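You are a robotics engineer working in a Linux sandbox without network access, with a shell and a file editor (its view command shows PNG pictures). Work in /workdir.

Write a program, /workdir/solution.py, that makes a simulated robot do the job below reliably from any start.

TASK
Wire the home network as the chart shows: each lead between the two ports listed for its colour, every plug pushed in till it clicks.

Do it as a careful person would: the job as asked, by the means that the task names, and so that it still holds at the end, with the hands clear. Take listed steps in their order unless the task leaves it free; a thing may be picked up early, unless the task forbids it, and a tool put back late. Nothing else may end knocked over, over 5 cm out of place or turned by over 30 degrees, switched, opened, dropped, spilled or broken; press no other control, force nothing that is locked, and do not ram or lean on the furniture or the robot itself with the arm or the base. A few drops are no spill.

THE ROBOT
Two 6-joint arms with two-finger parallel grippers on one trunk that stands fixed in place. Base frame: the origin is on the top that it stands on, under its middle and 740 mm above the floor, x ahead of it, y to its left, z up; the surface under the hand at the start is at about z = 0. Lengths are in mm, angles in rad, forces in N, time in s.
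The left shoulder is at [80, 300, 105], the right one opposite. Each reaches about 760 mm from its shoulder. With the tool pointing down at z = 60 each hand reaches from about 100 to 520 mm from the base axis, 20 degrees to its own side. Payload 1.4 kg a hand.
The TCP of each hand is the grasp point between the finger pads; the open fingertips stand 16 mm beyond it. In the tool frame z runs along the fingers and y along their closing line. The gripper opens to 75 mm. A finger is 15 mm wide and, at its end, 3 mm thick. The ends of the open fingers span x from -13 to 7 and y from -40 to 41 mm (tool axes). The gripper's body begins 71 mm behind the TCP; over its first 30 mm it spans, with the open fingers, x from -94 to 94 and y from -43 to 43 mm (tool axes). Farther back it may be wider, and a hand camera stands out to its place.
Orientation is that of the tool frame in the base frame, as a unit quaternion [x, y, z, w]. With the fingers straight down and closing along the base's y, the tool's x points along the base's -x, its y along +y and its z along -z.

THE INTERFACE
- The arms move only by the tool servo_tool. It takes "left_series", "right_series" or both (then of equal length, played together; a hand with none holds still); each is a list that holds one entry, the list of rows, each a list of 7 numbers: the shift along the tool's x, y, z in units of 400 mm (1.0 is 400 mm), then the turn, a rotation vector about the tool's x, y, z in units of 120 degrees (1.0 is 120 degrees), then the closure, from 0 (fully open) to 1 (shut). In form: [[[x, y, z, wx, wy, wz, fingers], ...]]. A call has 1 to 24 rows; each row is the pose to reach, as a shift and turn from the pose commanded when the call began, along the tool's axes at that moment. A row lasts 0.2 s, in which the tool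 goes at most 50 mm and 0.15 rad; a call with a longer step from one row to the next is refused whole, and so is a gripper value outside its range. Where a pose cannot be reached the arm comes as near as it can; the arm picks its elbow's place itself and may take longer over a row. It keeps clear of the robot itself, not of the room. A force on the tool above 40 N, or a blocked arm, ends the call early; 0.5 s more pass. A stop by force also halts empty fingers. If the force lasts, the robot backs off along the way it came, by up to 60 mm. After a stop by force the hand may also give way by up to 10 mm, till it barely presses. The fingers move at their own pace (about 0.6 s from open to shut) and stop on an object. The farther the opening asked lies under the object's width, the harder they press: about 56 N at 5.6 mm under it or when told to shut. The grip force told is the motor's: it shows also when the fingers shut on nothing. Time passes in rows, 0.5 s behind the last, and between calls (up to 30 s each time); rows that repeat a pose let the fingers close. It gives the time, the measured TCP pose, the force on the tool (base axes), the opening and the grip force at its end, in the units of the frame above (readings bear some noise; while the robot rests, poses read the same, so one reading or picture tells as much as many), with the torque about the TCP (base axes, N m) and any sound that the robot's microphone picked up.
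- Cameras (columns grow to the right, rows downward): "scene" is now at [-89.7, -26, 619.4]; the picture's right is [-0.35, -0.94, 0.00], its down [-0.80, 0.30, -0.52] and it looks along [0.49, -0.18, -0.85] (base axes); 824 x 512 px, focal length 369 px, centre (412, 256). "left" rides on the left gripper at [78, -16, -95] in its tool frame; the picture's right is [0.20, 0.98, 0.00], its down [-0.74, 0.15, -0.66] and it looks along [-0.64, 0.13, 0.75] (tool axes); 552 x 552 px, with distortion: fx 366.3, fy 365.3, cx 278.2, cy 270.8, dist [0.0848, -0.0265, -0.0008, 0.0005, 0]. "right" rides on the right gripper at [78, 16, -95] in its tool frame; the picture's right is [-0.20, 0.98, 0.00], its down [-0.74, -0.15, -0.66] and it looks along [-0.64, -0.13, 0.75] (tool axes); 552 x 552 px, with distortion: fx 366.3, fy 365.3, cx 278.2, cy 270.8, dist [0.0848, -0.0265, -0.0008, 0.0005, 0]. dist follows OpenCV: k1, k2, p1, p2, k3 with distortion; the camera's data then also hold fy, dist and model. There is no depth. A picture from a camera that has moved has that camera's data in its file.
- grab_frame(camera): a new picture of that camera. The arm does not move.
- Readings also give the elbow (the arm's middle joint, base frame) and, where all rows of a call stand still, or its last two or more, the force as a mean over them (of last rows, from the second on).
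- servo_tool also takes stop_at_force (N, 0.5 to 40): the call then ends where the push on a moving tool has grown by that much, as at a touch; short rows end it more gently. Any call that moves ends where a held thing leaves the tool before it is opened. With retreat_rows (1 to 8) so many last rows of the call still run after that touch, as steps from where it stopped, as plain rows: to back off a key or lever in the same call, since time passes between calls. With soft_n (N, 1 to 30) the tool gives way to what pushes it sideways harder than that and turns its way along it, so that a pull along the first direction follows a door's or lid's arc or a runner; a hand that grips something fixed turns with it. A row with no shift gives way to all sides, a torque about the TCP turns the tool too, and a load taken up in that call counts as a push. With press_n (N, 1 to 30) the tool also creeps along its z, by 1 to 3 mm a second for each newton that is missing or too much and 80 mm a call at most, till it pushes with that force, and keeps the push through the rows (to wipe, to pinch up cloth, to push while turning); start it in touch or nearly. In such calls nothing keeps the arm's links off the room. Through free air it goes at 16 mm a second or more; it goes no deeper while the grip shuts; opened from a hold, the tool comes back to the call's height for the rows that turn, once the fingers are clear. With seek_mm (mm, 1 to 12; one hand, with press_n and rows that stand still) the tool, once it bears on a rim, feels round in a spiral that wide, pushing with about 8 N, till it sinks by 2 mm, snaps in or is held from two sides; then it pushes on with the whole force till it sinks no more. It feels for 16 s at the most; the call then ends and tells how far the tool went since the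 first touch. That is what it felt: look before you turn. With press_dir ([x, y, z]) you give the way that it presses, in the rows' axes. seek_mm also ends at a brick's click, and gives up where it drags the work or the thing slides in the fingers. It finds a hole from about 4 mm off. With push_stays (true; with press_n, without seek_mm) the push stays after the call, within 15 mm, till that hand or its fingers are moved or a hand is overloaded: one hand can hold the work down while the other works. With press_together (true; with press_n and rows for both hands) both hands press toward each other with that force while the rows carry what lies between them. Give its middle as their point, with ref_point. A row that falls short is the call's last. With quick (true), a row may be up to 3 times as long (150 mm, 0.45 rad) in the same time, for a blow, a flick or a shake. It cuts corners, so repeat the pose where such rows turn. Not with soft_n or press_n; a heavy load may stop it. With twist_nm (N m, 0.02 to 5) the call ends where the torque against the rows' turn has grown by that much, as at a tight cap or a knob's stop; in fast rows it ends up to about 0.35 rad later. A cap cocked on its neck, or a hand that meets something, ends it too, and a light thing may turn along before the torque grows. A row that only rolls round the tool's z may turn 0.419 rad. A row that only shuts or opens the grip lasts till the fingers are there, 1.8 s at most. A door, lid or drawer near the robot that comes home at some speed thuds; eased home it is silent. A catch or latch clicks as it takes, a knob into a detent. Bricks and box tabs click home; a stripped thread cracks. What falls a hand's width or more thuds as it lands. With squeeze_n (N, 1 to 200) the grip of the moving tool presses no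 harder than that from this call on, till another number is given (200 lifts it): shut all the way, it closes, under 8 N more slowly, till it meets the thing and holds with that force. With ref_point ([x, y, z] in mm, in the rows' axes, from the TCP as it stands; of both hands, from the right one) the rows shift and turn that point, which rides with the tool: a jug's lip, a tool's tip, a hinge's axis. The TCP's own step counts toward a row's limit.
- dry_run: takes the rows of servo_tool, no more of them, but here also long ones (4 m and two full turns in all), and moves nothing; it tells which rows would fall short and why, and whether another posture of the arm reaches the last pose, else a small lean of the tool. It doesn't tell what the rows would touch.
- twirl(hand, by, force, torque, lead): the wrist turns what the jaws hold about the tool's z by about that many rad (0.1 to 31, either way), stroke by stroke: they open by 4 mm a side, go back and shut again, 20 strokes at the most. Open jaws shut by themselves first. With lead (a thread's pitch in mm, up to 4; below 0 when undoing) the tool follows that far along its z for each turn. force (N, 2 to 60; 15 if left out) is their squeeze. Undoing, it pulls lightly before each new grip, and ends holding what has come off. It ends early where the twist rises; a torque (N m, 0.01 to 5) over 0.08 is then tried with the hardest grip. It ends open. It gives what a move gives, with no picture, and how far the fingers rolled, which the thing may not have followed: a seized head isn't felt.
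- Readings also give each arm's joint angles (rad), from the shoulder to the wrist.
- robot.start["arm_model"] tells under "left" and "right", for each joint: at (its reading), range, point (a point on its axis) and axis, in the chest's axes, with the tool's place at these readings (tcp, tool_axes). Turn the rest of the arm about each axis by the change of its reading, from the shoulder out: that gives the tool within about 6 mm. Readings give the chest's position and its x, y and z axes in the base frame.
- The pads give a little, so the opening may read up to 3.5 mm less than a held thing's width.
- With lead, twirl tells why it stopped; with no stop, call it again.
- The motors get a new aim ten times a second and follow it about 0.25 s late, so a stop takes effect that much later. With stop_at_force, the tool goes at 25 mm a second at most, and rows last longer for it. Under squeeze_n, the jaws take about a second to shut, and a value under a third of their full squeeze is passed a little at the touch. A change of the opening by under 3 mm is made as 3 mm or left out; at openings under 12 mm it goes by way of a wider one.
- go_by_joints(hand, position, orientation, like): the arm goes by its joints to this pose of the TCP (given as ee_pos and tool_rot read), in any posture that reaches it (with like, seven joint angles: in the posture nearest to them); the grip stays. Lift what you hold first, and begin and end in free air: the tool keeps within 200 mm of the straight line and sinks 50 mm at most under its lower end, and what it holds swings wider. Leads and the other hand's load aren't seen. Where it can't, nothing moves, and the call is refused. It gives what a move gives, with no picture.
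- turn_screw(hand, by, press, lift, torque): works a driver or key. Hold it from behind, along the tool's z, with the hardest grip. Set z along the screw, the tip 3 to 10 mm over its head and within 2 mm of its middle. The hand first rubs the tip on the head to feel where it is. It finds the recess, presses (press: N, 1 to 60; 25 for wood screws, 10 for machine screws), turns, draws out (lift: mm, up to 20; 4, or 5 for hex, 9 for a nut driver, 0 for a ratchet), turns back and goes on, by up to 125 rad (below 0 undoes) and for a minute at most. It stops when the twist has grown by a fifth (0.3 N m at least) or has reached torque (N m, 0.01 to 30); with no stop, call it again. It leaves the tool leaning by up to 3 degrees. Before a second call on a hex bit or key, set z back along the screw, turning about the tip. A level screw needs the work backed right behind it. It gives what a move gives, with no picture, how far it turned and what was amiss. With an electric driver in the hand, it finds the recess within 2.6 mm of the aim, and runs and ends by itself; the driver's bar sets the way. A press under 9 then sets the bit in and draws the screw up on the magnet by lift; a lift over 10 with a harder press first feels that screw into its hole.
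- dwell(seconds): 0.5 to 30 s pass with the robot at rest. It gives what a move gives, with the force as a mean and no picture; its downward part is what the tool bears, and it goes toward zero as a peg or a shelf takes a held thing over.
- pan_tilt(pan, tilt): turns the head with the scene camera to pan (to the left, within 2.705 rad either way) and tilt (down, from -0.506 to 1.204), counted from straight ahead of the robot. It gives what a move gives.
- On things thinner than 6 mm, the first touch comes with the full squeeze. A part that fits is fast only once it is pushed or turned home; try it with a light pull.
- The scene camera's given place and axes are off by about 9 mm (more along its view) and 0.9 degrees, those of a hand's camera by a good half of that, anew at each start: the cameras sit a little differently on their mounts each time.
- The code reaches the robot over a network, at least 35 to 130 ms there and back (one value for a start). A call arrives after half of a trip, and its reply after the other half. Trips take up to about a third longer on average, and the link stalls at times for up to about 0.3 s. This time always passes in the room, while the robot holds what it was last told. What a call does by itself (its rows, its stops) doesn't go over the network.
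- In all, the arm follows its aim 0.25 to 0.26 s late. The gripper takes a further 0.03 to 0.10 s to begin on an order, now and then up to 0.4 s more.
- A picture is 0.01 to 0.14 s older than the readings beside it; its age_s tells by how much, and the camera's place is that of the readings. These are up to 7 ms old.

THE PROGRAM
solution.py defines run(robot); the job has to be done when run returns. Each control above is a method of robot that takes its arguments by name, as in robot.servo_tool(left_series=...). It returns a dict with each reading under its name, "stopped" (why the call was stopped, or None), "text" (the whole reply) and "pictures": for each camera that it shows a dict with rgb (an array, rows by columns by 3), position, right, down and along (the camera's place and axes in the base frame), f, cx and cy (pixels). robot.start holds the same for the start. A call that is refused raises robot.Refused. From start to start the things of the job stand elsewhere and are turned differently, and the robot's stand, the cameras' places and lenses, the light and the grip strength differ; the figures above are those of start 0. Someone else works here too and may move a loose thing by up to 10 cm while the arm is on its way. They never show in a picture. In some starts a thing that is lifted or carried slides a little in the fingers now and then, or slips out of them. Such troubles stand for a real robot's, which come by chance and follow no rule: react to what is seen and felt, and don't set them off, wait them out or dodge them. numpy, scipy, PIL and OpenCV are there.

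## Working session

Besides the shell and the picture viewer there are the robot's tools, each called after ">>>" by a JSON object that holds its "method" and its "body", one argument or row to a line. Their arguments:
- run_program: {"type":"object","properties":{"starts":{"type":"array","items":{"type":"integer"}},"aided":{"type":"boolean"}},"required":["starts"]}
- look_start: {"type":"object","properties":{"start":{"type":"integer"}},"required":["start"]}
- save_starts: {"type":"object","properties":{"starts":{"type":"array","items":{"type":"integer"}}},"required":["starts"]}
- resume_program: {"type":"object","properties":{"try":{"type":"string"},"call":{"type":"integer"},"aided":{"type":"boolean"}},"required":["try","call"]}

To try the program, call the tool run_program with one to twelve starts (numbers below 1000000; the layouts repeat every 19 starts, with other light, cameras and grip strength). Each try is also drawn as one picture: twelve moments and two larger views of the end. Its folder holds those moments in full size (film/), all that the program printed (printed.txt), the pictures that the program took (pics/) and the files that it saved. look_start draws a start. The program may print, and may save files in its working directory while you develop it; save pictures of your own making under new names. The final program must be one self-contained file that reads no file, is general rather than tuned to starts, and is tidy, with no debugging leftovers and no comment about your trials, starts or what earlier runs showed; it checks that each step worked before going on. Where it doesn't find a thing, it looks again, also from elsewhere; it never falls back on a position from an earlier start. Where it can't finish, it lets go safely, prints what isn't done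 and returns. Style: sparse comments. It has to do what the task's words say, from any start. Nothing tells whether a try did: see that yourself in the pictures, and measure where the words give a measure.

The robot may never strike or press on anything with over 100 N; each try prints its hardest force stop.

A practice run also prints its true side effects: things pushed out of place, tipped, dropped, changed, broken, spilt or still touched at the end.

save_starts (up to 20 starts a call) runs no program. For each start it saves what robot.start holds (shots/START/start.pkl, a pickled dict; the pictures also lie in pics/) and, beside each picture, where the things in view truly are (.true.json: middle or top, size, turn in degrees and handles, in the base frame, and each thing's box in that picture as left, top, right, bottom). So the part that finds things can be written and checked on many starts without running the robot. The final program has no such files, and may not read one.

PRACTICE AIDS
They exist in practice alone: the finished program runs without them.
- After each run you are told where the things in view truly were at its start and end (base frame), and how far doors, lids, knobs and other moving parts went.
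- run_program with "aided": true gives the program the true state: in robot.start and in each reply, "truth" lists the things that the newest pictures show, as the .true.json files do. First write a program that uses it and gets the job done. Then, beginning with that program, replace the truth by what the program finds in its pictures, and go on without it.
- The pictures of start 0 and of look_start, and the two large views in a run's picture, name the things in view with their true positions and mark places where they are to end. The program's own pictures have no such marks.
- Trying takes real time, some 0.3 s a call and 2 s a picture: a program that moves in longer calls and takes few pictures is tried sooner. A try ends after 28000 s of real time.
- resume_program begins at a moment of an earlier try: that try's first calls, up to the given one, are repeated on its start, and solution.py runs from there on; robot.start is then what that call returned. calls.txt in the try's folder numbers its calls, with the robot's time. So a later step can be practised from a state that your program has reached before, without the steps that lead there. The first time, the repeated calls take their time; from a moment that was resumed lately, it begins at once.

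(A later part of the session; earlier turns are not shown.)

```bash
cd /workdir; cat src/g_hand.py; cat dev/ed.py
```

```text
# ---------------------------------------------------------------- what a hand does with a plug

TILT = 30 * DEG
CRUISE = 78.0
TOUCH = 0.5
# Holds, each the fingers' tilt and the hand's turn against the plug. The firm ones can push it home.
FIRM = [(TILT, a * DEG) for a in (0, 22, -22)]
LIGHT = [(8 * DEG, a * DEG) for a in (0, 25, -25, 40, -40, 180)]
# Places for the pads, each how far ahead of the body's rear, whether above the cords, and how poor a choice it is.
PLACES = [(d, False, 0.1 * abs(d - 3)) for d in (-1, 1, 3, 5, 8, 12)] + [(d, True, 2 + 0.1 * abs(d - 6)) for d in (3, 6, 9, 12)]
FINGER_FRONT = [(-16, 0, 4.6), (-45.7, 0, -38)]
NEARBY = np.mgrid[-12:13, -12:13, -12:13].reshape(3, 25, -1).T


class Cramped(Mishap):
    """The plug cannot be taken as it lies."""


class Fumbled(Mishap):
    """The fingers did not get hold of the plug."""


class Unseated(Mishap):
    """The plug did not go home."""


def raised(T, z):
    return shift(0, 0, max(z - T[2, 3], 0)) @ T


def level(plug):
    return shift(*plug[:3, 3]) @ turn(heading(plug))


def lying(colour, x, y, yaw=0.0):
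    return shift(x, y, shape_of(colour).rest) @ turn(yaw)


def partly_turned(plug, target, share):
    """The plug at the target's place, turned by this share of the way to its heading."""
    return target @ turn((1 - share) * wrap(heading(plug) - heading(target)))


def grasp_pose(colour, plug, hold=FIRM[0], along=0.0, aside=0.0):
    """The tool with its pads so far ahead of the rear of the plug's body, and down to its underside."""
    shape = shape_of(colour)
    pads = shift(*carry(plug, (shape.back + 7.5 + along, 0, 0))) @ turn(heading(plug) + hold[1])
    tilt = hold[0] + np.clip(plug[2, 0], -0.35, 0.07)
    return pads @ hand_pose((-5, aside, -shape.rest), 0, tilt) @ shift(-5, 0, -16)


def nose_hold(plug, roll, depth):
    """The tool that faces a plug, with its fingertips so far along the nose."""
    return plug @ turn(np.pi, 90 * DEG) @ turn(roll) @ shift(3, 0, depth - 16)


class Surroundings:
    """What lies round a plug, on a half-millimetre grid.

    The cords of plugged leads are off the table near the row. Dark tells whether the black lead may be near.
    """

    def __init__(self, view, colour, plug, plugged, dark):
        self.shape = shape = shape_of(colour)
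        self.plug, self.ports = level(plug), np.array([PORTS[port] for port in plugged])
        xs, ys = np.arange(-100, 20, 0.5), np.arange(-40, 40.1, 0.5)
        x, y = np.meshgrid(xs, ys, indexing="ij")
        points = grid_on(level(plug), xs, ys, 3 - shape.rest)
        half = np.where(x > shape.back, shape.body[1] / 2, np.where(x > -shape.length, 4.2, CORD / 2))
        foreign = [other for other in HUES if other != colour]
        self.covered = clutter(view, grid_on(plug, xs[80:200], ys[76:85], 4), foreign).sum() > 40

        hidden = view.hidden.copy()
        for box in (shape.nose_box, shape.body_box):
            view.hide(carry(inv(view.T) @ plug, corners(box + [[-0.5], [0.5]])))
        same, bright, white, black = (clutter(view, points, colours) for colours in ([colour], HUES, ["white"], ["black"]))
        rise = ramp(points[..., :1], -140, -50) * (0, 0, 24)
        hung = {other for port, other in plugged.items() if abs(PORTS[port] - plug[1, 3]) < 80} - {colour, "black"}
        hanging = np.any([clutter(view, points + k * rise, [other]) for k in (0.5, 0.75, 1) for other in hung]
                         + [points[..., 0] > -3], 0) & (rise[..., 2] > 4)
        view.hidden = hidden

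        def thick(mask, radius):
            return cv2.morphologyEx(np.uint8(mask), cv2.MORPH_OPEN, disc(radius)) > 0

        own = (np.abs(y) < half) & (x < 0)
        self.covered |= (hanging & own & (points[..., 0] < -3)).sum() > 40
        # What is dark right beside a lead is its shadow.
        black &= dark & (cv2.dilate(np.uint8(bright | white | own), disc(11)) == 0)
        self.own = own | thick(same & bright & (np.abs(y) < half + 2 + 6 * ramp(-x, 40, 70)), 1)
        near = cv2.dilate(np.uint8(self.own), disc(2)) > 0
        self.high = (thick(bright & ~near | black, 8) | thick(white | hanging, 2)) & ~near
        self.low = thick(bright | black, 2) & ~near | self.high

    def strikes(self, pads, hold):
        """Whether the upper part of the fingers would meet the row or a plug in it."""
        tall = DEVICES["server"][1] - 25 < self.plug[1, 3] < DEVICES["server"][0] + 25
        ahead = np.linspace(-25, 15, 9) if hold in FIRM else np.linspace(-10, 34 + 12 * tall, 9)
        x, y, _ = grid_on(self.plug @ pads, ahead, np.linspace(-19, 19, 9), 0).reshape(-1, 3).T
        return x.max() > -1 or (np.abs(y[x > -50, None] - self.ports) < 7).any()

    def fingers(self, hold):
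        """The best place for the pads, then the fingers' offset to the left, their opening and their room."""
        span, across = np.meshgrid(np.arange(-11, 5.5) if hold in FIRM else np.arange(-7, 7.5), np.arange(-28, 28.1, 0.5))
        offsets, options = across[:, 0], []
        for along, above, cost in PLACES:
            pads = shift(self.shape.back + 7.5 + along) @ turn(hold[1])
            others = self.high if above else self.low
            room = 0.5 * cv2.distanceTransform(np.uint8(~(self.own | others)), cv2.DIST_L2, 3)
            spots = 2 * (carry(pads, np.dstack([span, across, 0 * span]))[..., 1::-1] + (40, 100))
            # The jaws must not sweep anything else in.
            met = offsets[sample(np.float32(others), spots).max(1) > 0.5]
            beyond = (offsets >= met[met >= 0].min(initial=99)) | (offsets <= met[met <= 0].max(initial=-99))
            free = np.minimum(sample(room, spots).min(1) - 1.7, np.where(beyond, -2, 5.5))
            merit = free - 0.12 * np.abs(np.abs(offsets) - 9)
            left, right = (np.where(side * offsets > 0, merit, -np.inf).argmax() for side in (1, -1))
            least = min(free[left], free[right])
            if not self.strikes(pads, hold):
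                options.append((min(merit[left], merit[right]) - cost - 4 * (least < 0.3), along, above,
                                (offsets[left] + offsets[right]) / 2, offsets[left] - offsets[right] - 3.2, least))
        if not options:
            raise Cramped("no room for the fingers")
        return max(options)[1:]


class Hand(Arm):
    gripped, covered, latch = 0.0, False, ()

    def go(self, *targets, **how):
        """A move through free air."""
        self.move(*targets, **how)
        self.adrift |= np.abs((self.aim - self.q) / LAG).max() > 5
        self.check()

    def check(self):
        stopped, self.stopped = self.stopped, False
        if self.held is not None and self.width < max(self.gripped - 3, 0.7):
            self.gripped = self.width
            if self.width < 0.7:
                self.held = None
            raise Mishap("the plug slipped")
        if stopped:
            raise Mishap("the arm was stopped")

    def travel(self, target, height=CRUISE, **how):
        self.go(raised(self.tool(), height), raised(target, height), target, **how)

    def within_reach(self, x, y, z, yaw=0.0, tilt=14 * DEG):
        """The nearest pose to this one that the arm can take."""
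        x = min(x, -45)
        for dx, dy in sorted(np.mgrid[-80:81:20, -100:101:20].reshape(2, -1).T.tolist(), key=np.linalg.norm):
            tool = hand_pose((x + dx, y + dy, z), yaw, tilt)
            if x + dx <= -45 and self.reaches(tool):
                return tool
        raise Mishap("out of reach")

    def takes(self, colour, plug, hold=FIRM[0], along=0.0):
        grasp = grasp_pose(colour, plug, hold, along)
        return self.reaches(grasp) and self.reaches(shift(0, 0, 55) @ grasp)

    def home(self):
        x, y, _ = carry(self.base, (300, 345 if self.side == "left" else -345, 0))
        return hand_pose((x, y if self.side == "left" else min(y, -425), 150), 0, 12 * DEG)

    def withdraw(self):
        """Goes to its own side, out of the other hand's way."""
        home = self.home()
        if np.linalg.norm((self.tool() - home)[:3, 3]) > 30:
            self.opening = max(self.opening, 44)
            try:
                self.go(raised(self.tool(), CRUISE), home, pace=40, rest=0)
            except Mishap:
                self.play([self.joints(T, self.chain.at)[0] for T in (raised(self.tool(), 150), home)])
                self.check()

    def calibrate(self, poses):
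        """Finds the camera's place on the hand and the arm's errors. Gives the pictures and how well they match the row."""
        shots = []
        for x, y, z, yaw, tilt in poses:
            self.go(self.within_reach(x, y, z, yaw * DEG, tilt * DEG), pace=40, rest=4)
            shots.append((self.picture(), self.q))
        brightest = View(self.robot.start["pictures"][self.side])
        brightest.rgb = np.max([brightest.rgb] + [view.rgb for view, _ in shots], 0)
        self.mount = fit_mount(brightest, self.width, self.told_mount)[0]
        for view, _ in shots:
            hide_fingers(view, self.mount, self.width)
        # The ports repeat, so the picture that matches best goes first, and the others are sought close to that.
        finds = [find_row_near(view, self.tool(q) @ self.mount, 42) for view, q in shots]
        order = np.argsort([-agreement for _, agreement in finds])
        for k in order:
            view, self.q = shots[k]
            found = max(finds[k], find_row_near(view, self.tool() @ self.mount, 12), key=lambda find: find[1])
            view.placed = self.sight(view, True, found[0])
            balance(view)
        self.q = shots[-1][1]
        return [view for view, _ in shots], np.mean([row_agreement(view, view.T) for view, _ in shots])

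    def close_look(self, learn=True, both=False):
        view = self.look(learn)
        hide_fingers(view, self.mount, self.width, both)
        view.tool = view.T @ inv(self.mount)
        return view

    def hover(self, colour, plug, hold):
        """Looks at a plug from just above it. Gives the picture and the plug's pose."""
        self.travel(shift(0, 0, 32) @ grasp_pose(colour, plug, hold), settle=True)
        view = self.close_look(both=True)
        fitted, good = fit_lying(view, colour, plug)
        if good.sum() >= max(16, 0.4 * len(good)):
            return view, fitted
        x, y, _ = middle_of(plug)
        found = find_plugs(view, colour, (x - 16, x + 16, y - 16, y + 16), True)
        if not found:
            raise Mishap("the plug is not there")
        return view, grounded(view, colour, found[0][1])

    def fumble(self, reason):
        self.let_go(min(self.width + 10, 30))
        raise Fumbled(reason)

    def descend(self, grasp, careful, deeper):
        """Lowers the open fingers, aiming so much deeper. False if they come to rest well above the grasp."""
        if careful or abs((inv(grasp) @ self.tool())[1, 3]) > 3:
            self.go(shift(0, 0, 24) @ grasp, pace=8, settle=True)
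        self.move(shift(0, 0, 20) @ grasp, shift(0, 0, -deeper) @ grasp, pace=6)
        if self.stopped or self.tool()[2, 3] > grasp[2, 3] + 20:
            self.fumble("the fingers met something")
        return self.tool()[2, 3] < grasp[2, 3] + max(7.5, 3 - deeper)

    def pick(self, colour, plug, hold, dark):
        """Takes hold of a plug."""
        self.opening = 32
        view, plug = self.hover(colour, plug, hold)
        around = Surroundings(view, colour, plug, self.plugged, dark)
        along, above, aside, opening, room = around.fingers(hold)
        self.opening, self.covered = opening if room > -1 else opening + 3, around.covered
        plug = self.tool() @ inv(view.tool) @ plug
        for dodge in np.array([0, 1.8, -1.8]) * np.copysign(1, aside):
            if self.descend(grasp_pose(colour, plug, hold, along, aside - dodge), room < 3.5 or dodge, -CORD if above else 7):
                break
        plug = inv(self.tool()) @ plug
        if not above and room > 1.5 and middle_of(self.tool() @ plug)[2] < 7.5 and self.tips() < 5:
            self.feel_table()
        self.close_on(colour, self.tool() @ plug, along, above)
        plug = self.tool() @ self.held
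        if carry(plug, (-27, 0, 0))[2] > 14 and self.tips() < 10 and not self.on_side():
            # It lies on another plug, which the fingers have caught as well.
            self.held = None
            self.spread(self.width + 8)
            self.go(shift(0, 0, 14.5 - self.tips()) @ self.tool(), pace=3)
            self.close_on(colour, plug, along, True)

    def close_on(self, colour, plug, along, above):
        """Shuts the fingers on the plug that lies between them."""
        shape, view = shape_of(colour), self.close_look(learn=False, both=True)
        view.T = self.tool() @ self.mount
        plug = fit_close(view, colour, plug, False)
        self.latch = [latch_up(view, plug)]
        pivot = shift(shape.back + 7.5 + along)
        ahead = unit(-self.tool()[:3, 0] * (1, 1, 0))
        spot = (plug @ pivot)[:3, 3] - carry(self.tool(), (5, 0, 16))
        off = np.clip(spot @ ahead - 5, -8, 8)
        # Where the plug lies on something, the fingertips must stay above that.
        rise = spot[2] - shape.rest if spot[2] > 10.5 else 0
        if abs(off) > 3.5 or rise:
            there = shift(*off * ahead[:2], rise) @ self.tool()
            self.go(shift(0, 0, 4) @ self.tool(), shift(0, 0, 4) @ there, there, pace=3)
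        elif not above:
            self.play([self.q - SAG])
        self.clasp(shape, above or rise)
        self.colour, self.gripped = colour, self.width
        self.holds(fit_close(view, colour, plug, True) if self.on_side() else plug, pivot)
        self.examine()

    def holds(self, plug, pivot):
        """Notes the hold on a plug that lay here. The jaws centre it and square it to themselves, about the pivot."""
        guess = inv(self.tool()) @ plug @ pivot
        axis, across = unit(guess[:3, 0] * (1, 0, 1)), np.array([0, np.sign(guess[1, 1]), 0])
        guess = pose(np.array([axis, across, np.cross(axis, across)]).T, guess[:3, 3] * (1, 0, 1))
        self.held, self.gripped = guess @ inv(pivot), self.width

    def examine(self):
        view = self.close_look(learn=False)
        self.latch.append(latch_up(view, self.refit(view)[0]))

    def study(self, plug):
        """Judges the held plug afresh, at this pose and another near it."""
        poses = [self.holding(plug @ turn(yaw * DEG, pitch * DEG)) for yaw, pitch in ((0, 20), (20, 0), (-20, 0))]
        self.latch = []
        for tool in [tool for tool in poses if self.reaches(tool)][:1] + [self.holding(plug)]:
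            self.go(tool, rest=3)
            self.gripped = self.width
            self.examine()

    def on_side(self):
        return not -1.6 < self.gripped - shape_of(self.colour).body[1] < 0.6

    def inverted(self):
        return shape_of(self.colour) is NETWORK and np.mean(self.latch) < 1

    def firm(self, within=13 * DEG):
        return abs(np.arctan2(self.held[2, 0], -self.held[2, 2]) - TILT) < within

    def fit_for(self, port):
        """Whether the hold is firm, and the nose far enough ahead of the fingers for the height of this port's device."""
        x, _, z = carry(inv(self.held), FINGER_FRONT).T
        return self.firm() and max(x[0], np.interp(DEVICES[port.split()[0]][2] - PORT_Z, z, x)) < -8

    def clasp(self, shape, above):
        """Shuts the fingers gently: higher up if they catch a cord as well, lower if they catch nothing."""
        opening, diagonal = self.opening, np.hypot(*shape.body[1:])
        for step in (3.5 if above else 7.0, 3.0, 2.0, 0):
            self.shut(GENTLE)
            if shape.body[1] + 0.6 < self.width < diagonal:
                # Sliding down the sides of a tipped plug, they set it square.
                self.move(shift(0, 0, 3) @ self.tool(), pace=3, rest=0)
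                self.bear_down(10)
            wide, narrow = self.width > shape.body[1] + 1.5, self.width < shape.body[2] - 1.5
            if self.stopped or not step or not (wide or narrow and self.tips() > 3):
                break
            self.spread(max(opening, self.width + 4))
            self.go(shift(0, 0, step if wide else -step) @ self.tool(), pace=3)
        if not self.stopped:
            self.shut(SNUG)
        if self.stopped or not shape.body[2] - 2 < self.width < diagonal:
            self.fumble("the grip missed")

    def lean_back(self, plug):
        """Makes a light hold firm. The plug is set on the table here, and turns between the fingers as they lean back."""
        self.lower(plug)
        pivot = shift(carry(inv(self.held), (0, 0, 16))[0])
        grasp = grasp_pose(self.colour, plug, (TILT + 4 * DEG, 0.0), pivot[0, 3] - shape_of(self.colour).back - 7.5)
        self.squeeze = GENTLE
        self.go(shift(0, 0, -3) @ self.tool(), shift(0, 0, -4) @ grasp, pace=8)
        self.bear_down(5)
        self.shut(SNUG)
        self.check()
        # It stops turning with its nose still a little off the table.
        self.holds(self.tool() @ inv(grasp) @ plug @ pivot @ turn(0, -10 * DEG) @ inv(pivot), pivot)
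        self.latch = []
        self.examine()

    def pinch(self, colour, points, yaw, reach):
        """Takes a cord at the middle one of these points, which lead toward a nose that is so far ahead."""
        middle, way = points[len(points) // 2], points[-1] - points[0]
        self.opening = 36
        self.travel(hand_pose((*middle[:2], 50), yaw), settle=True)
        view = self.close_look(both=True)
        moved = cord_shift(view, colour, points)
        if moved is None:
            raise Mishap("the cord is not there")
        x, y, _ = carry(self.tool() @ inv(view.tool), middle + moved)
        for dodge in (0, 3.5, -3.5):
            self.opening = 16
            self.descend(hand_pose((x, y, 16), yaw) @ shift(0, dodge), True, 9)
            self.play([self.q - SAG])
            self.shut(2 * GENTLE)
            single = 2 < self.width < CORD
            if self.stopped or single:
                break
        if self.stopped or not single:
            self.fumble("the grip missed, or caught another cord as well")
        self.shut(SNUG)
        self.held = inv(self.tool()) @ lying(colour, x, y, np.arctan2(way[1], way[0])) @ shift(reach)
        self.colour, self.gripped, self.covered = colour, 0.0, True

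    def holding(self, plug):
        """The tool's pose for the held plug to be here."""
        return plug @ inv(self.held)

    def bring(self, *places, pace=22):
        """Lifts the held plug, from under a cord if need be, and carries it through those of these poses that are in reach."""
        here = self.tool() @ self.held
        drawn = self.holding(shift(*(-40 * level(here)[:2, 0]), 1) @ here)
        if self.covered and self.reaches(drawn):
            self.go(drawn, raised(drawn, CRUISE), pace=12, rest=0)
        else:
            self.go(raised(self.tool(), 45), pace=12, rest=0)
        self.covered = False
        tools = [self.holding(plug) for plug in places]
        self.go(*[tool for tool in tools[:-1] if self.reaches(tool)], tools[-1], pace=pace, rest=0)

    def let_go(self, opening):
        self.held = None
        self.spread(opening)
        self.move(raised(shift(0, 0, 25) @ self.tool(), CRUISE), pace=15, rest=0)
        self.stopped = False

    def lower(self, plug):
        # The hand's body clears the table only up to a certain tilt.
        plug = plug @ turn(0, max(np.arccos(np.clip(-self.holding(plug)[2, 2], -1, 1)) - 35 * DEG, 0))
        self.go(self.holding(shift(0, 0, 14) @ plug), self.holding(plug), pace=10)

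    def lay(self, plug):
        self.lower(plug)
        self.let_go(self.width + 10)

    def bare(self):
        """How much of the held plug the other hand can take."""
        return min(-4 - carry(inv(self.held), FINGER_FRONT[0])[0], 11)

    def quarter(self):
        """The roll that brings the camera from under the hand to its side, when it faces the other hand."""
        return 90 * DEG if self.side == "right" else -90 * DEG

    def standby(self, plug):
        return shift(0, 0, 80) @ nose_hold(plug, self.quarter() / 2, -70)

    def can_help(self, plug):
        poses = [nose_hold(plug, roll, depth) for depth in (12, -20) for roll in (0, self.quarter())]
        return all(self.reaches(tool, 0.2) for tool in poses + [self.standby(plug)])

    @contextmanager
    def helping(self, holder):
        """Comes to face the plug in the other hand, and leaves again. Gives how far that hand is seen to be off its readings."""
        plug, match = holder.tool() @ holder.held, -0.0006 * (NEARBY ** 2).sum(-1)
        standby = self.joints(self.standby(plug), self.chain.at)[0]
        self.opening = 44
        try:
            self.play([standby])
            for share in (0, 0.5, 1):
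                self.go(nose_hold(plug, share * self.quarter(), -20), rest=4)
                match += finger_match(self.picture(), holder.tool(), holder.width, NEARBY)
            yield shift(*NEARBY.reshape(-1, 3)[match.argmax()])
        finally:
            self.spread(32)
            self.move(self.tool() @ shift(0, 0, -20), pace=15, rest=0)
            self.play([standby, self.joints(self.home(), self.chain.at)[0]])
            self.stopped = False

    def spin(self, holder, gap, start, end):
        """Takes a plug by its nose from the other hand, rolls from start to end and gives it back."""
        plug, shape = gap @ holder.tool() @ holder.held, shape_of(holder.colour)
        self.opening = 28
        self.go(nose_hold(plug, start, -12), settle=True)
        for more in (1, 6, 11, 15):
            self.go(nose_hold(plug, start, holder.bare() + more), pace=5)
            self.shut(SNUG)
            if self.width > shape.nose[2] - 2:
                break
            self.spread(28)
        if not shape.nose[2] - 2 < self.width < shape.body[1] + 1.5:
            raise Mishap("the other hand missed the nose")
        self.check()
        held = inv(self.tool()) @ plug @ shift(-1.3 * more)
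        held[1, 3], holder.held, self.squeeze = 0, None, 2 * SNUG
        holder.spread(30)
        self.go(self.tool() @ turn(end - start))
        holder.take_back(inv(gap) @ self.tool() @ held @ turn(0, 0, end - start))
        self.spread(28)
        self.go(self.tool() @ shift(0, 0, -25), pace=10, rest=0)

    def take_back(self, plug):
        """Takes a firm hold of a plug that the other hand has by its nose."""
        shape = shape_of(self.colour)
        for deeper in (0.5, 4, -3):
            self.go(plug @ shift(0, 0, -deeper) @ grasp_pose(self.colour, np.eye(4), along=2), pace=12, settle=True)
            self.shut(SNUG)
            if shape.body[2] - 2 < self.width < shape.body[1] + 1.5:
                return self.holds(plug, shift(shape.back + 9.5))
            self.spread(30)
        raise Fumbled("the grip missed")

    def refit(self, view):
        """Finds the plug between the fingers anew, also where it has slid. Gives the fit and the share of edges that agree."""
        roll = turn(0, 0, self.on_side() * 90 * DEG)
        guess = view.tool @ self.held @ roll
        plug, _, good = fit_plug(view, self.colour, guess, guess, (0.8, 0.3, 0.8, 0.01, 0.02, 0.012), FINE)
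        if good.sum() < 0.7 * len(good):
            slid, _, better = fit_plug(view, self.colour, guess, guess, (3, 0.3, 3, 0.01, 0.1, 0.012), (6,) + FINE, 16)
            if better.sum() > max(1.15 * good.sum(), 0.5 * len(better)):
                plug, good = slid, better
        self.held = inv(view.tool) @ plug @ inv(roll)
        return plug, good.sum() / max(len(good), 1)

    def offset(self, port):
        """Where the held plug's nose is seen to be, from the port's mouth."""
        return (inv(seat(port, 0)) @ self.close_look(learn=False).tool @ self.held)[:3, 3]

    def prod(self, port, aside, start=-8):
        """Brings the nose against the device, so far to the left of the port and above it."""
        back, ahead = (self.holding(seat(port, depth) @ shift(0, *aside)) for depth in (start, 2.5))
        aims, q = self.path((back, 4), (ahead, 2.5))
        self.play(aims + [aims[-1] + self.bearing(q, force * np.eye(6)[0]) for force in (0, 1.5, 3.5, 3.5)])
        self.check()
        return self.offset(port)

    def gauge(self, port):
        """Touches the face above the port, which tells how far from the camera the nose is."""
        depth = self.prod(port, (0, 14), -14)[0]
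        ray = self.tool()[:3, :3] @ unit(self.held[:3, 3] - self.mount[:3, 3])
        self.held = shift(*np.clip(TOUCH - depth, -12, 12) / ray[0] * ray @ self.tool()[:3, :3]) @ self.held
        self.go(self.holding(shift(0, 0, 14) @ seat(port, -9)), self.holding(seat(port, -9)), pace=6, rest=0)

    def rock(self, port, force, depth, cycles=3, thrust=0.0):
        """Pushes the held plug on, rocking it from side to side. Thrust along the fingers adds to what the wrist can give."""
        tool = self.holding(seat(port, depth))
        q = self.joints(tool)[0]
        push, twisting = self.bearing(q, np.eye(6)[0]), self.bearing(q, 1100 * np.eye(6)[5])
        push *= min(force, ((0.45 - np.abs(twisting)) / np.abs(push)).min())
        T, J = self.chain.forward(q + self.error[6:12])
        push += thrust * T[:3, 2] @ J[:3] / STIFFNESS
        return self.play([q - SAG + push + way * twisting for way in (1, 1, -1, -1) * cycles + (0,)])

    def ease(self, port, depth):
        q = self.joints(self.holding(seat(port, depth)))[0]
        self.play([q - SAG + self.bearing(q, 2 * np.eye(6)[0]) + SHAKE * a for a in (1.5, -1.2, 0.9, 0)])

    def enter(self, port):
        """Sets the held plug's nose into the port."""
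        self.squeeze = FULL
        self.go(self.holding(shift(0, 0, 30) @ seat(port, -20)), self.holding(shift(0, 0, 14) @ seat(port, -15)), pace=15)
        share = self.refit(self.close_look())[1]
        if share < (0.1 if self.colour == "black" else 0.3) or not self.firm(17 * DEG):
            raise Mishap("the plug has shifted between the fingers")
        self.gauge(port)
        lean, last = np.zeros(2), np.full(2, np.inf)
        for dither in [(0, 0), (0, 0), (0, 1.5), (0, -1.5), (1.5, 0), (-1.5, 0), (0, 3), (0, -3)]:
            seen = self.prod(port, lean + dither)
            depth, miss = seen[0], seen[1:]
            if np.linalg.norm(miss) > 12:
                break
            # A nose that comes to the same place whatever the aim is caught by the port's mouth.
            caught = np.linalg.norm(miss - last) < 0.5
            if caught or np.linalg.norm(miss - dither) < 2 or depth > 1.5 and np.linalg.norm(miss) < 3.8:
                self.rock(port, 20 if caught else 12, 4, 2, 4 * caught)
                seen = self.offset(port)
                if self.clicked or seen[0] > np.clip(depth + 1.5, 2, 4.5) and np.linalg.norm(seen[1:]) < 3.8:
                    return
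            lean, last = np.clip(lean - 0.8 * (miss - dither), -8, 8), miss
        raise Unseated("the plug missed its port")

    def press(self, port, forces):
        """Pushes the plug on till it clicks."""
        home = shape_of(self.colour).nose[0]
        for force, thrust in forces:
            if self.clicked or not self.rock(port, force, home - 2, 3, thrust):
                break
        self.ease(port, home if self.clicked else home - 4)

    def lodged(self, port):
        """Whether the held plug's nose is seen to be inside the port, and does not follow a nudge to the side."""
        depth, before, _ = self.offset(port)
        if depth < 2:
            return False
        self.go(shift(0, 7) @ self.tool(), pace=3, rest=3)
        after = self.offset(port)[1]
        self.ease(port, depth)
        return after - before < 4.5

    def push_home(self, port, colour, tilt):
        """Takes a half-seated plug with the hand low behind it, which gives a harder push, and presses it on."""
        shape = shape_of(colour)
        plug = seat(port, shape.nose[0] - 4)
        grasp = grasp_pose(colour, plug, (tilt, 0.0), -1)
        self.held = None
        self.spread(shape.body[1] + 10)
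        self.go(shift(0, 0, 16) @ grasp, pace=10, settle=True)
        self.look()
        self.go(grasp, pace=5)
        self.shut(SNUG)
        self.squeeze, self.gripped = FULL, self.width
        self.held, self.colour = inv(self.close_look(learn=False).tool) @ plug, colour
        self.check()
        self.press(port, [(24, 3), (30, 7), (30, 11), (30, 0)])

    def finish(self, port, colour):
        for tilt in (44, 48):
            if not self.clicked:
                self.push_home(port, colour, tilt * DEG)
        if not self.clicked and port not in self.plugged:
            raise Unseated("no click")
        self.plugged[port] = colour
        self.let_go(self.width + 11)

    def plug_in(self, port):
        self.clicked = False
        self.enter(port)
        self.press(port, [(18, 4), (24, 7), (24, 11)])
        if not (self.clicked or self.lodged(port)):
            raise Unseated("the plug is not in its port")
        self.finish(port, self.colour)

    def can_lay(self, plug):
        above = shift(0, 0, 55) @ plug
        return all(self.reaches(self.holding(T)) for T in (plug, above, partly_turned(self.tool() @ self.held, above, 0.5)))

    def back_out(self):
        """Draws the held plug straight back, if it is at a port."""
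        here = self.tool() @ self.held
        if here[0, 3] > -30 and here[2, 3] > 15:
            self.go(self.holding(shift(-30 - here[0, 3]) @ here), pace=6)
def sub(path,old,new,count=1):
    path='/workdir/'+path
    s=open(path).read()
    assert s.count(old)>=1,(path,old)
    assert count!=1 or s.count(old)==1,(path,old,s.count(old))
    open(path,'w').write(s.replace(old,new))
def between(path,a,b,new):
    path='/workdir/'+path
    s=open(path).read()
    i=s.index(a);j=s.index(b,i+1) if b else len(s)
    open(path,'w').write(s[:i]+new+s[j:])
```

```bash
cd /workdir; cat src/b_edges.py; cat src/a_geom.py
```

```text
# ---------------------------------------------------------------- fitting outlines to a picture

class Outline:
    """Points on a thing's edges, each with the edge's direction, the way outward, a kind and a spread in pixels."""

    def __init__(self):
        self.parts = []

    def line(self, a, b, out, kind, count, spread=0.45):
        a, b = np.asarray(a, float), np.asarray(b, float)
        steps = np.linspace(0.12, 0.88, count)[:, None]
        each = np.ones((count, 1))
        self.parts.append(np.hstack([a + steps * (b - a), each * unit(b - a), each * [*out, kind, spread]]))

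    def array(self):
        return np.vstack(self.parts)


def across(view, T, edges):
    """Where the edge points fall in the picture, and the outward normals there."""
    uv = view.pixels(carry(T, edges[:, :3]))
    along = view.pixels(carry(T, edges[:, :3] + 0.1 * edges[:, 3:6])) - uv
    out = view.pixels(carry(T, edges[:, :3] + 0.1 * edges[:, 6:9])) - uv
    normal = unit(along[:, ::-1] * [1, -1])
    return uv, normal * np.where((normal * out).sum(1) < 0, -1, 1)[:, None]


def fit_outline(view, T, outline, respond, prior, sigma, reaches, pivot):
    """Refines T (thing to camera) by its edges.

    The prior pose has the spread sigma (or that covariance) about pivot, a frame of the thing.
    Gives the pose, its information about pivot, the edge points in view and which of them fit.
    """
    back = inv(pivot)
    weight = np.linalg.inv(sigma if np.ndim(sigma) == 2 else np.diag(np.square(sigma)))
    x = untwist(inv(prior @ pivot) @ T @ pivot)
    info, edges, good = weight, np.zeros((0, 11)), np.zeros(0, bool)
    for reach in reaches:
        edges = outline(T)
        uv, normal = across(view, T, edges)
        seen = view.shows(uv) & view.shows(uv + 2 * normal) & view.shows(uv - 2 * normal)
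        edges, uv, normal = edges[seen], uv[seen], normal[seen]
        good = np.zeros(len(edges), bool)
        if len(edges) < 6:
            break
        steps = np.arange(-reach - 3, reach + 3.01, 0.5)
        strength = respond(view, uv[:, None] + normal[:, None] * steps[:, None], edges[:, 9].astype(int))
        strength, steps = strength[:, 5:-5], steps[5:-5]
        peak = (strength[:, 1:-1] >= strength[:, :-2]) & (strength[:, 1:-1] > strength[:, 2:])
        merit = peak * strength[:, 1:-1] * np.exp(-0.5 * (steps[1:-1] / reach) ** 2)
        k, rows = merit.argmax(1) + 1, np.arange(len(edges))
        a, b, c = strength[rows, k - 1], strength[rows, k], strength[rows, k + 1]
        found = (merit.max(1) > 0) & (b > 1)
        offset = steps[k] + 0.25 * np.clip((a - c) / np.minimum(a - 2 * b + c, -1e-9), -1, 1)
        target = (uv * normal).sum(1) + offset

        def misfit(v):
            return (view.pixels(carry(prior @ pivot @ twist(v) @ back, edges[:, :3])) * normal).sum(1) - target

        r = misfit(x)
        J = np.array([(misfit(x + 1e-4 * e) - r) / 1e-4 for e in np.eye(6)]).T
        dx = np.zeros(6)
        for scale in np.geomspace(reach, max(0.5, reach / 4), 6):
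            w = found * np.minimum(b / 3, 1) / (1 + ((r + J @ dx) / scale) ** 2) ** 2 / edges[:, 10] ** 2
            info = J.T @ (J * w[:, None]) + weight
            dx = -np.linalg.solve(info, J.T @ (w * r) + weight @ x)
        x = x + dx
        good = found & (np.abs(r + J @ dx) < 0.9)
        T = prior @ pivot @ twist(x) @ back
    return T, info, edges, good


def best_shift(view, T, edges, respond, reach):
    """T, shifted across the picture by up to so many pixels to where its edges show best."""
    uv, normal = across(view, T, edges)
    seen = view.shows(uv)
    if seen.sum() < 6:
        return T
    edges, uv, normal = edges[seen], uv[seen], normal[seen]
    far = np.ceil(1.5 * reach) + 3
    steps = np.arange(-far, far + 0.01, 0.5)
    strength = np.tanh(respond(view, uv[:, None] + normal[:, None] * steps[:, None], edges[:, 9].astype(int)) / 3)
    strength = gaussian_filter1d(np.maximum(strength, 0), 2, axis=1) / edges[:, 10:]
    moves = np.mgrid[-reach:reach + 1, -reach:reach + 1].reshape(2, -1).T
    at = np.round(2 * (normal @ moves.T + far)).astype(int)
    score = np.take_along_axis(strength, at, 1).sum(0) * (1 - 0.12 * (moves ** 2).sum(1) / reach ** 2)
    return shift(*moves[score.argmax()] * np.median(carry(T, edges[:, :3])[:, 2]) / view.focal) @ T


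def slope(values):
    """Change per pixel along profiles that are sampled every half pixel."""
    return 2 * gaussian_filter1d(values, 1.2, axis=1, order=1, mode="nearest")


# ---------------------------------------------------------------- the row of devices

HOLE, FRAME, CASE = range(3)


def row_outline():
    o = Outline()
    for name, y in PORTS.items():
        shapes = [(HOLE, PORT_HOLE["USB" in name])]
        if name.split()[0] not in ("modem", "backup"):
            shapes.append((FRAME, PORT_FRAME))
        for kind, (w, h) in shapes:
            for s in (-1, 1):
                z = PORT_Z + s * h / 2
                o.line((0, y - w / 2, z), (0, y + w / 2, z), (0, 0, s), kind, 5)
                side = y + s * w / 2
                o.line((0, side, PORT_Z - h / 2), (0, side, PORT_Z + h / 2), (0, s, 0), kind, 4)
    for left, right, height, _ in DEVICES.values():
        count = int((left - right) / 9)
        o.line((0, left + 3, height), (0, right - 3, height), (0, 0, 1), CASE, count, 2.0)
        o.line((0, left + 3, 1), (0, right - 3, 1), (0, 0, -1), CASE, count, 2.0)
        o.line((0, left, 0), (0, left, height), (0, 1, 0), CASE, 7, 1.5)
        o.line((0, right, 0), (0, right, height), (0, -1, 0), CASE, 7, 1.5)
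    return o.array()


ROW_EDGES = row_outline()


def row_response(view, uv, kind):
    rgb = sample(view.rgb, uv)
    port = slope(np.log(rgb.mean(-1) + 25)) * np.where(kind == HOLE, 1, -1)[:, None]
    return np.where((kind == CASE)[:, None], np.linalg.norm(slope(np.log(rgb + 25)), axis=-1) / 1.4, port) / 0.035


def face_features(rgb):
    light = cv2.GaussianBlur(np.log(rgb.mean(-1) + 25), (0, 0), 0.9)
    dz, dy = np.gradient(light)
    share = rgb / (rgb.sum(-1, keepdims=True) + 30)
    red = np.clip((share[..., 0] - 0.4) / 0.12, 0, 1)
    blue = np.clip((share[..., 2] - 0.45) / 0.08, 0, 1)
    return np.dstack([np.tanh(dy * 8), np.tanh(dz * 8), 0.3 * (2 * red - 1), 0.3 * (2 * blue - 1)]).astype(np.float32)


def face_template():
    """The row's face at 1 mm a pixel, from y = 340 and z = 60 on."""
    image = np.full((240, 3440, 3), (70, 85, 100), np.float32)

    def paint(y, z, w, h, colour):
        corner = np.round(4 * np.array([340.5 - y - w / 2, 60.5 - z - h / 2])).astype(int)
        image[max(corner[1], 0):corner[1] + round(4 * h), corner[0]:corner[0] + round(4 * w)] = colour

    for left, right, _, colour in DEVICES.values():
        paint((left + right) / 2, 35, left - right, 70, colour)
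    for name, y in PORTS.items():
        paint(y, PORT_Z, *PORT_FRAME, (170, 175, 180))
        paint(y, PORT_Z, *PORT_HOLE["USB" in name], (30, 32, 35))
    return face_features(cv2.resize(image, None, fx=0.25, fy=0.25, interpolation=cv2.INTER_AREA))


FACE = face_template()


def search_row(view, guesses, reach):
    """Camera poses in the row frame, the best first, from guesses shifted in y and z."""
    z, y = np.meshgrid(np.arange(60 + reach[1], -reach[1], -1.0), np.arange(340 + reach[0], -520 - reach[0], -1.0),
                       indexing="ij")
    grid = np.dstack([0 * y, y, z])
    found = []
    for T in guesses:
        X = carry(inv(T), grid)
        uv = view.pixels(X)
        valid = view.shows(uv) & (X[..., 2] > 40)
        score = cv2.matchTemplate(face_features(sample(view.rgb, uv)) * valid[..., None], FACE, cv2.TM_CCORR)
        for _ in range(2):
            _, top, _, (du, dv) = cv2.minMaxLoc(score)
            found.append((top, shift(0, du - reach[0], dv - reach[1]) @ T))
            score[:, max(du - 15, 0):du + 16] = -np.inf
    return [T for _, T in sorted(found, key=lambda pair: -pair[0])]


def fit_row(view, start, prior, sigma, pivot, reaches, search=0):
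    """The camera pose in the row frame, by the row's edges. Pivot is a frame of the camera."""
    near = carry(inv(start), ROW_EDGES[:, :3])[:, 2] > 40
    sideways = (start[1, 3] - ROW_EDGES[:, 1]) * ROW_EDGES[:, 7] > 0
    edges = ROW_EDGES[near & ~(sideways & (ROW_EDGES[:, 9] == CASE))]
    T = best_shift(view, inv(start), edges, row_response, search) if search else inv(start)
    T, info, edges, good = fit_outline(view, T, lambda T: edges, row_response, inv(prior), sigma, reaches, prior @ pivot)
    return inv(T), info, good[edges[:, 9] != CASE], good[edges[:, 9] == CASE]


def row_agreement(view, T):
    """How well the picture matches the row's face, seen from the camera pose T."""
    z, y = np.meshgrid(np.arange(60, 0, -1.0), np.arange(340, -520, -1.0), indexing="ij")
    X = carry(inv(T), np.dstack([0 * y, y, z]))
    uv = view.pixels(X)
    valid = (view.shows(uv) & (X[..., 2] > 40))[..., None]
    seen, known = face_features(sample(view.rgb, uv)) * valid, FACE * valid
    return (seen * known).sum() / (np.linalg.norm(seen) * np.linalg.norm(known) + 1e-6)


def find_row(view, guesses, reach, tries):
    """The camera pose in the row frame and its agreement, where the guesses are rough."""
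    fits = [fit_row(view, T, T, [15, 15, 15, 0.03, 0.02, 0.04], inv(T), [5, 4, 3, 2, 2, 1.5] if view.on_hand
                    else [2, 2, 2, 1.5, 1.5])[0] for T in search_row(view, guesses, reach)[:tries]]
    scores = [row_agreement(view, T) for T in fits]
    return fits[int(np.argmax(scores))], max(scores)


def find_row_near(view, guess, far):
    at = shift(*guess[:3, 3])
    guesses = [at @ turn(a * DEG, 0, b * DEG) @ shift(dx) @ inv(at) @ guess
               for a in (-4, 0, 4) for b in (-3, 0, 3) for dx in range(-far, far + 1, 12)]
    return find_row(view, guesses, (far + 18, 30), 8)
"""Wires the home network: nine leads, each between the two ports that the chart lists.

Lengths are in mm. Poses are 4x4 matrices. The row frame stands on the table under the middle
of the switch's face: x into the devices, y to the left, z up. A plug's frame is at the tip of
its nose: x the way it points, z toward its latch.
"""
import time
from contextlib import contextmanager, suppress

import cv2
import numpy as np
from scipy.ndimage import gaussian_filter1d
from scipy.spatial.transform import Rotation

CHART = {
    "red": ("modem LAN", "firewall WAN"),
    "yellow": ("firewall LAN", "switch 1"),
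    "green": ("switch 3", "panel B"),
    "orange": ("switch 4", "panel A"),
    "blue": ("switch 5", "panel D"),
    "pink": ("switch 6", "panel E"),
    "purple": ("switch 7", "panel C"),
    "teal": ("switch 8", "server LAN"),
    "black": ("server USB", "backup USB"),
}

# The equipment: each port's y, and each device's left and right y, height and colour.
PORTS = {
    "modem LAN": 289.8, "firewall WAN": 215.4, "firewall LAN": 179.1,
    **{f"switch {i + 1}": 109.2 - 31.2 * i for i in range(8)},
    **{f"panel {c}": -173.0 - 31.2 * i for i, c in enumerate("ABCDE")},
    "server LAN": -360.8, "server USB": -397.1, "backup USB": -467.8,
}
DEVICES = {
    "modem": (322.8, 256.0, 54.4, (215, 215, 215)),
    "firewall": (245.9, 147.9, 54.4, (190, 35, 35)),
    "switch": (137.7, -138.0, 54.3, (30, 70, 160)),
    "panel": (-148.3, -322.6, 54.3, (30, 30, 32)),
    "server": (-332.9, -425.0, 83.2, (115, 120, 128)),
    "backup": (-435.6, -499.0, 54.1, (200, 200, 205)),
}
PORT_Z = 27.5
PORT_FRAME = (18.7, 16.8)
PORT_HOLE = {False: (13.0, 9.0), True: (13.1, 5.5)}

DEG = np.pi / 180


def unit(v):
    v = np.asarray(v, float)
    return v / np.maximum(np.linalg.norm(v, axis=-1, keepdims=True), 1e-12)


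def pose(rot=None, pos=(0, 0, 0)):
    T = np.eye(4)
    if rot is not None:
        T[:3, :3] = rot
    T[:3, 3] = pos
    return T


def shift(x=0.0, y=0.0, z=0.0):
    return pose(None, (x, y, z))


def twist(v):
    """The pose of a six-vector: shift, then rotation vector."""
    return pose(cv2.Rodrigues(np.asarray(v[3:6], float))[0], v[:3])


def untwist(T):
    return np.r_[T[:3, 3], Rotation.from_matrix(T[:3, :3]).as_rotvec()]


def turn(yaw=0.0, pitch=0.0, roll=0.0):
    return pose(Rotation.from_euler("ZYX", [yaw, pitch, roll]).as_matrix())


def angles(T):
    return Rotation.from_matrix(T[:3, :3]).as_euler("ZYX")


def inv(T):
    return pose(T[:3, :3].T, -T[:3, :3].T @ T[:3, 3])


def carry(T, points):
    return np.asarray(points, float) @ T[:3, :3].T + T[:3, 3]


def wrap(a):
    return (a + np.pi) % (2 * np.pi) - np.pi


def sample(image, uv):
    flat = np.asarray(uv, np.float32).reshape(-1, uv.shape[-2], 2)
    out = cv2.remap(image, flat, None, cv2.INTER_LINEAR, borderMode=cv2.BORDER_REPLICATE)
    return out.reshape(uv.shape[:-1] + image.shape[2:])


class View:
    """A picture, turned upright, with its lens and the camera's pose in the frame in use."""

    def __init__(self, picture):
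        self.rgb = np.asarray(picture["rgb"])
        self.size = np.array(self.rgb.shape[1::-1])
        self.focal = np.array([picture["f"], picture.get("fy", picture["f"])], float)
        self.centre = np.array([picture["cx"], picture["cy"]], float)
        self.dist = np.array(picture.get("dist", np.zeros(5)), float)
        axes = np.array([picture["right"], picture["down"], picture["along"]], float).T
        self.on_hand = "dist" in picture
        if self.on_hand:
            self.rgb = self.rgb[::-1, ::-1]
            self.centre = self.size - 1 - self.centre
            self.dist = self.dist * [1, 1, -1, -1, 1]
            axes = axes * [-1, -1, 1]
        self.rgb = np.ascontiguousarray(self.rgb, np.float32)
        self.told = pose(Rotation.from_matrix(axes).as_matrix(), picture["position"])
        self.T = self.told
        self.hidden = np.zeros(self.rgb.shape[:2], np.uint8)

    def pixels(self, X):
        depth = np.maximum(X[..., 2], 1.0)
        x, y = X[..., 0] / depth, X[..., 1] / depth
        k1, k2, p1, p2, k3 = self.dist
        r2 = np.minimum(x * x + y * y, 1.6)
        gain = 1 + r2 * (k1 + r2 * (k2 + r2 * k3))
        u = x * gain + 2 * p1 * x * y + p2 * (r2 + 2 * x * x)
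        v = y * gain + 2 * p2 * x * y + p1 * (r2 + 2 * y * y)
        return np.stack([u, v], -1) * self.focal + self.centre

    def project(self, points):
        return self.pixels(carry(inv(self.T), points))

    def on_plane(self, uv, z):
        K = np.array([[self.focal[0], 0, self.centre[0]], [0, self.focal[1], self.centre[1]], [0, 0, 1]])
        xy = cv2.undistortPoints(np.asarray(uv, float).reshape(-1, 1, 2), K, self.dist)[:, 0]
        rays = np.c_[xy, np.ones(len(xy))] @ self.T[:3, :3].T
        return self.T[:3, 3] + rays * ((z - self.T[2, 3]) / np.minimum(rays[:, 2], -1e-3))[:, None]

    def shows(self, uv, margin=3):
        inside = ((uv > margin) & (uv < self.size - 1 - margin)).all(-1)
        at = np.clip(np.round(uv), 0, self.size - 1).astype(int)
        return inside & (self.hidden[at[..., 1], at[..., 0]] == 0)

    def hide(self, X):
        """Marks what lies behind the hull of these points, given in the camera's frame."""
        if X[:, 2].min() > 10:
            hull = cv2.convexHull(np.round(np.clip(self.pixels(X), -4000, 4000)).astype(np.int32))
            cv2.fillConvexPoly(self.hidden, hull, 1)
            cv2.polylines(self.hidden, [hull], True, 1, 2)
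```

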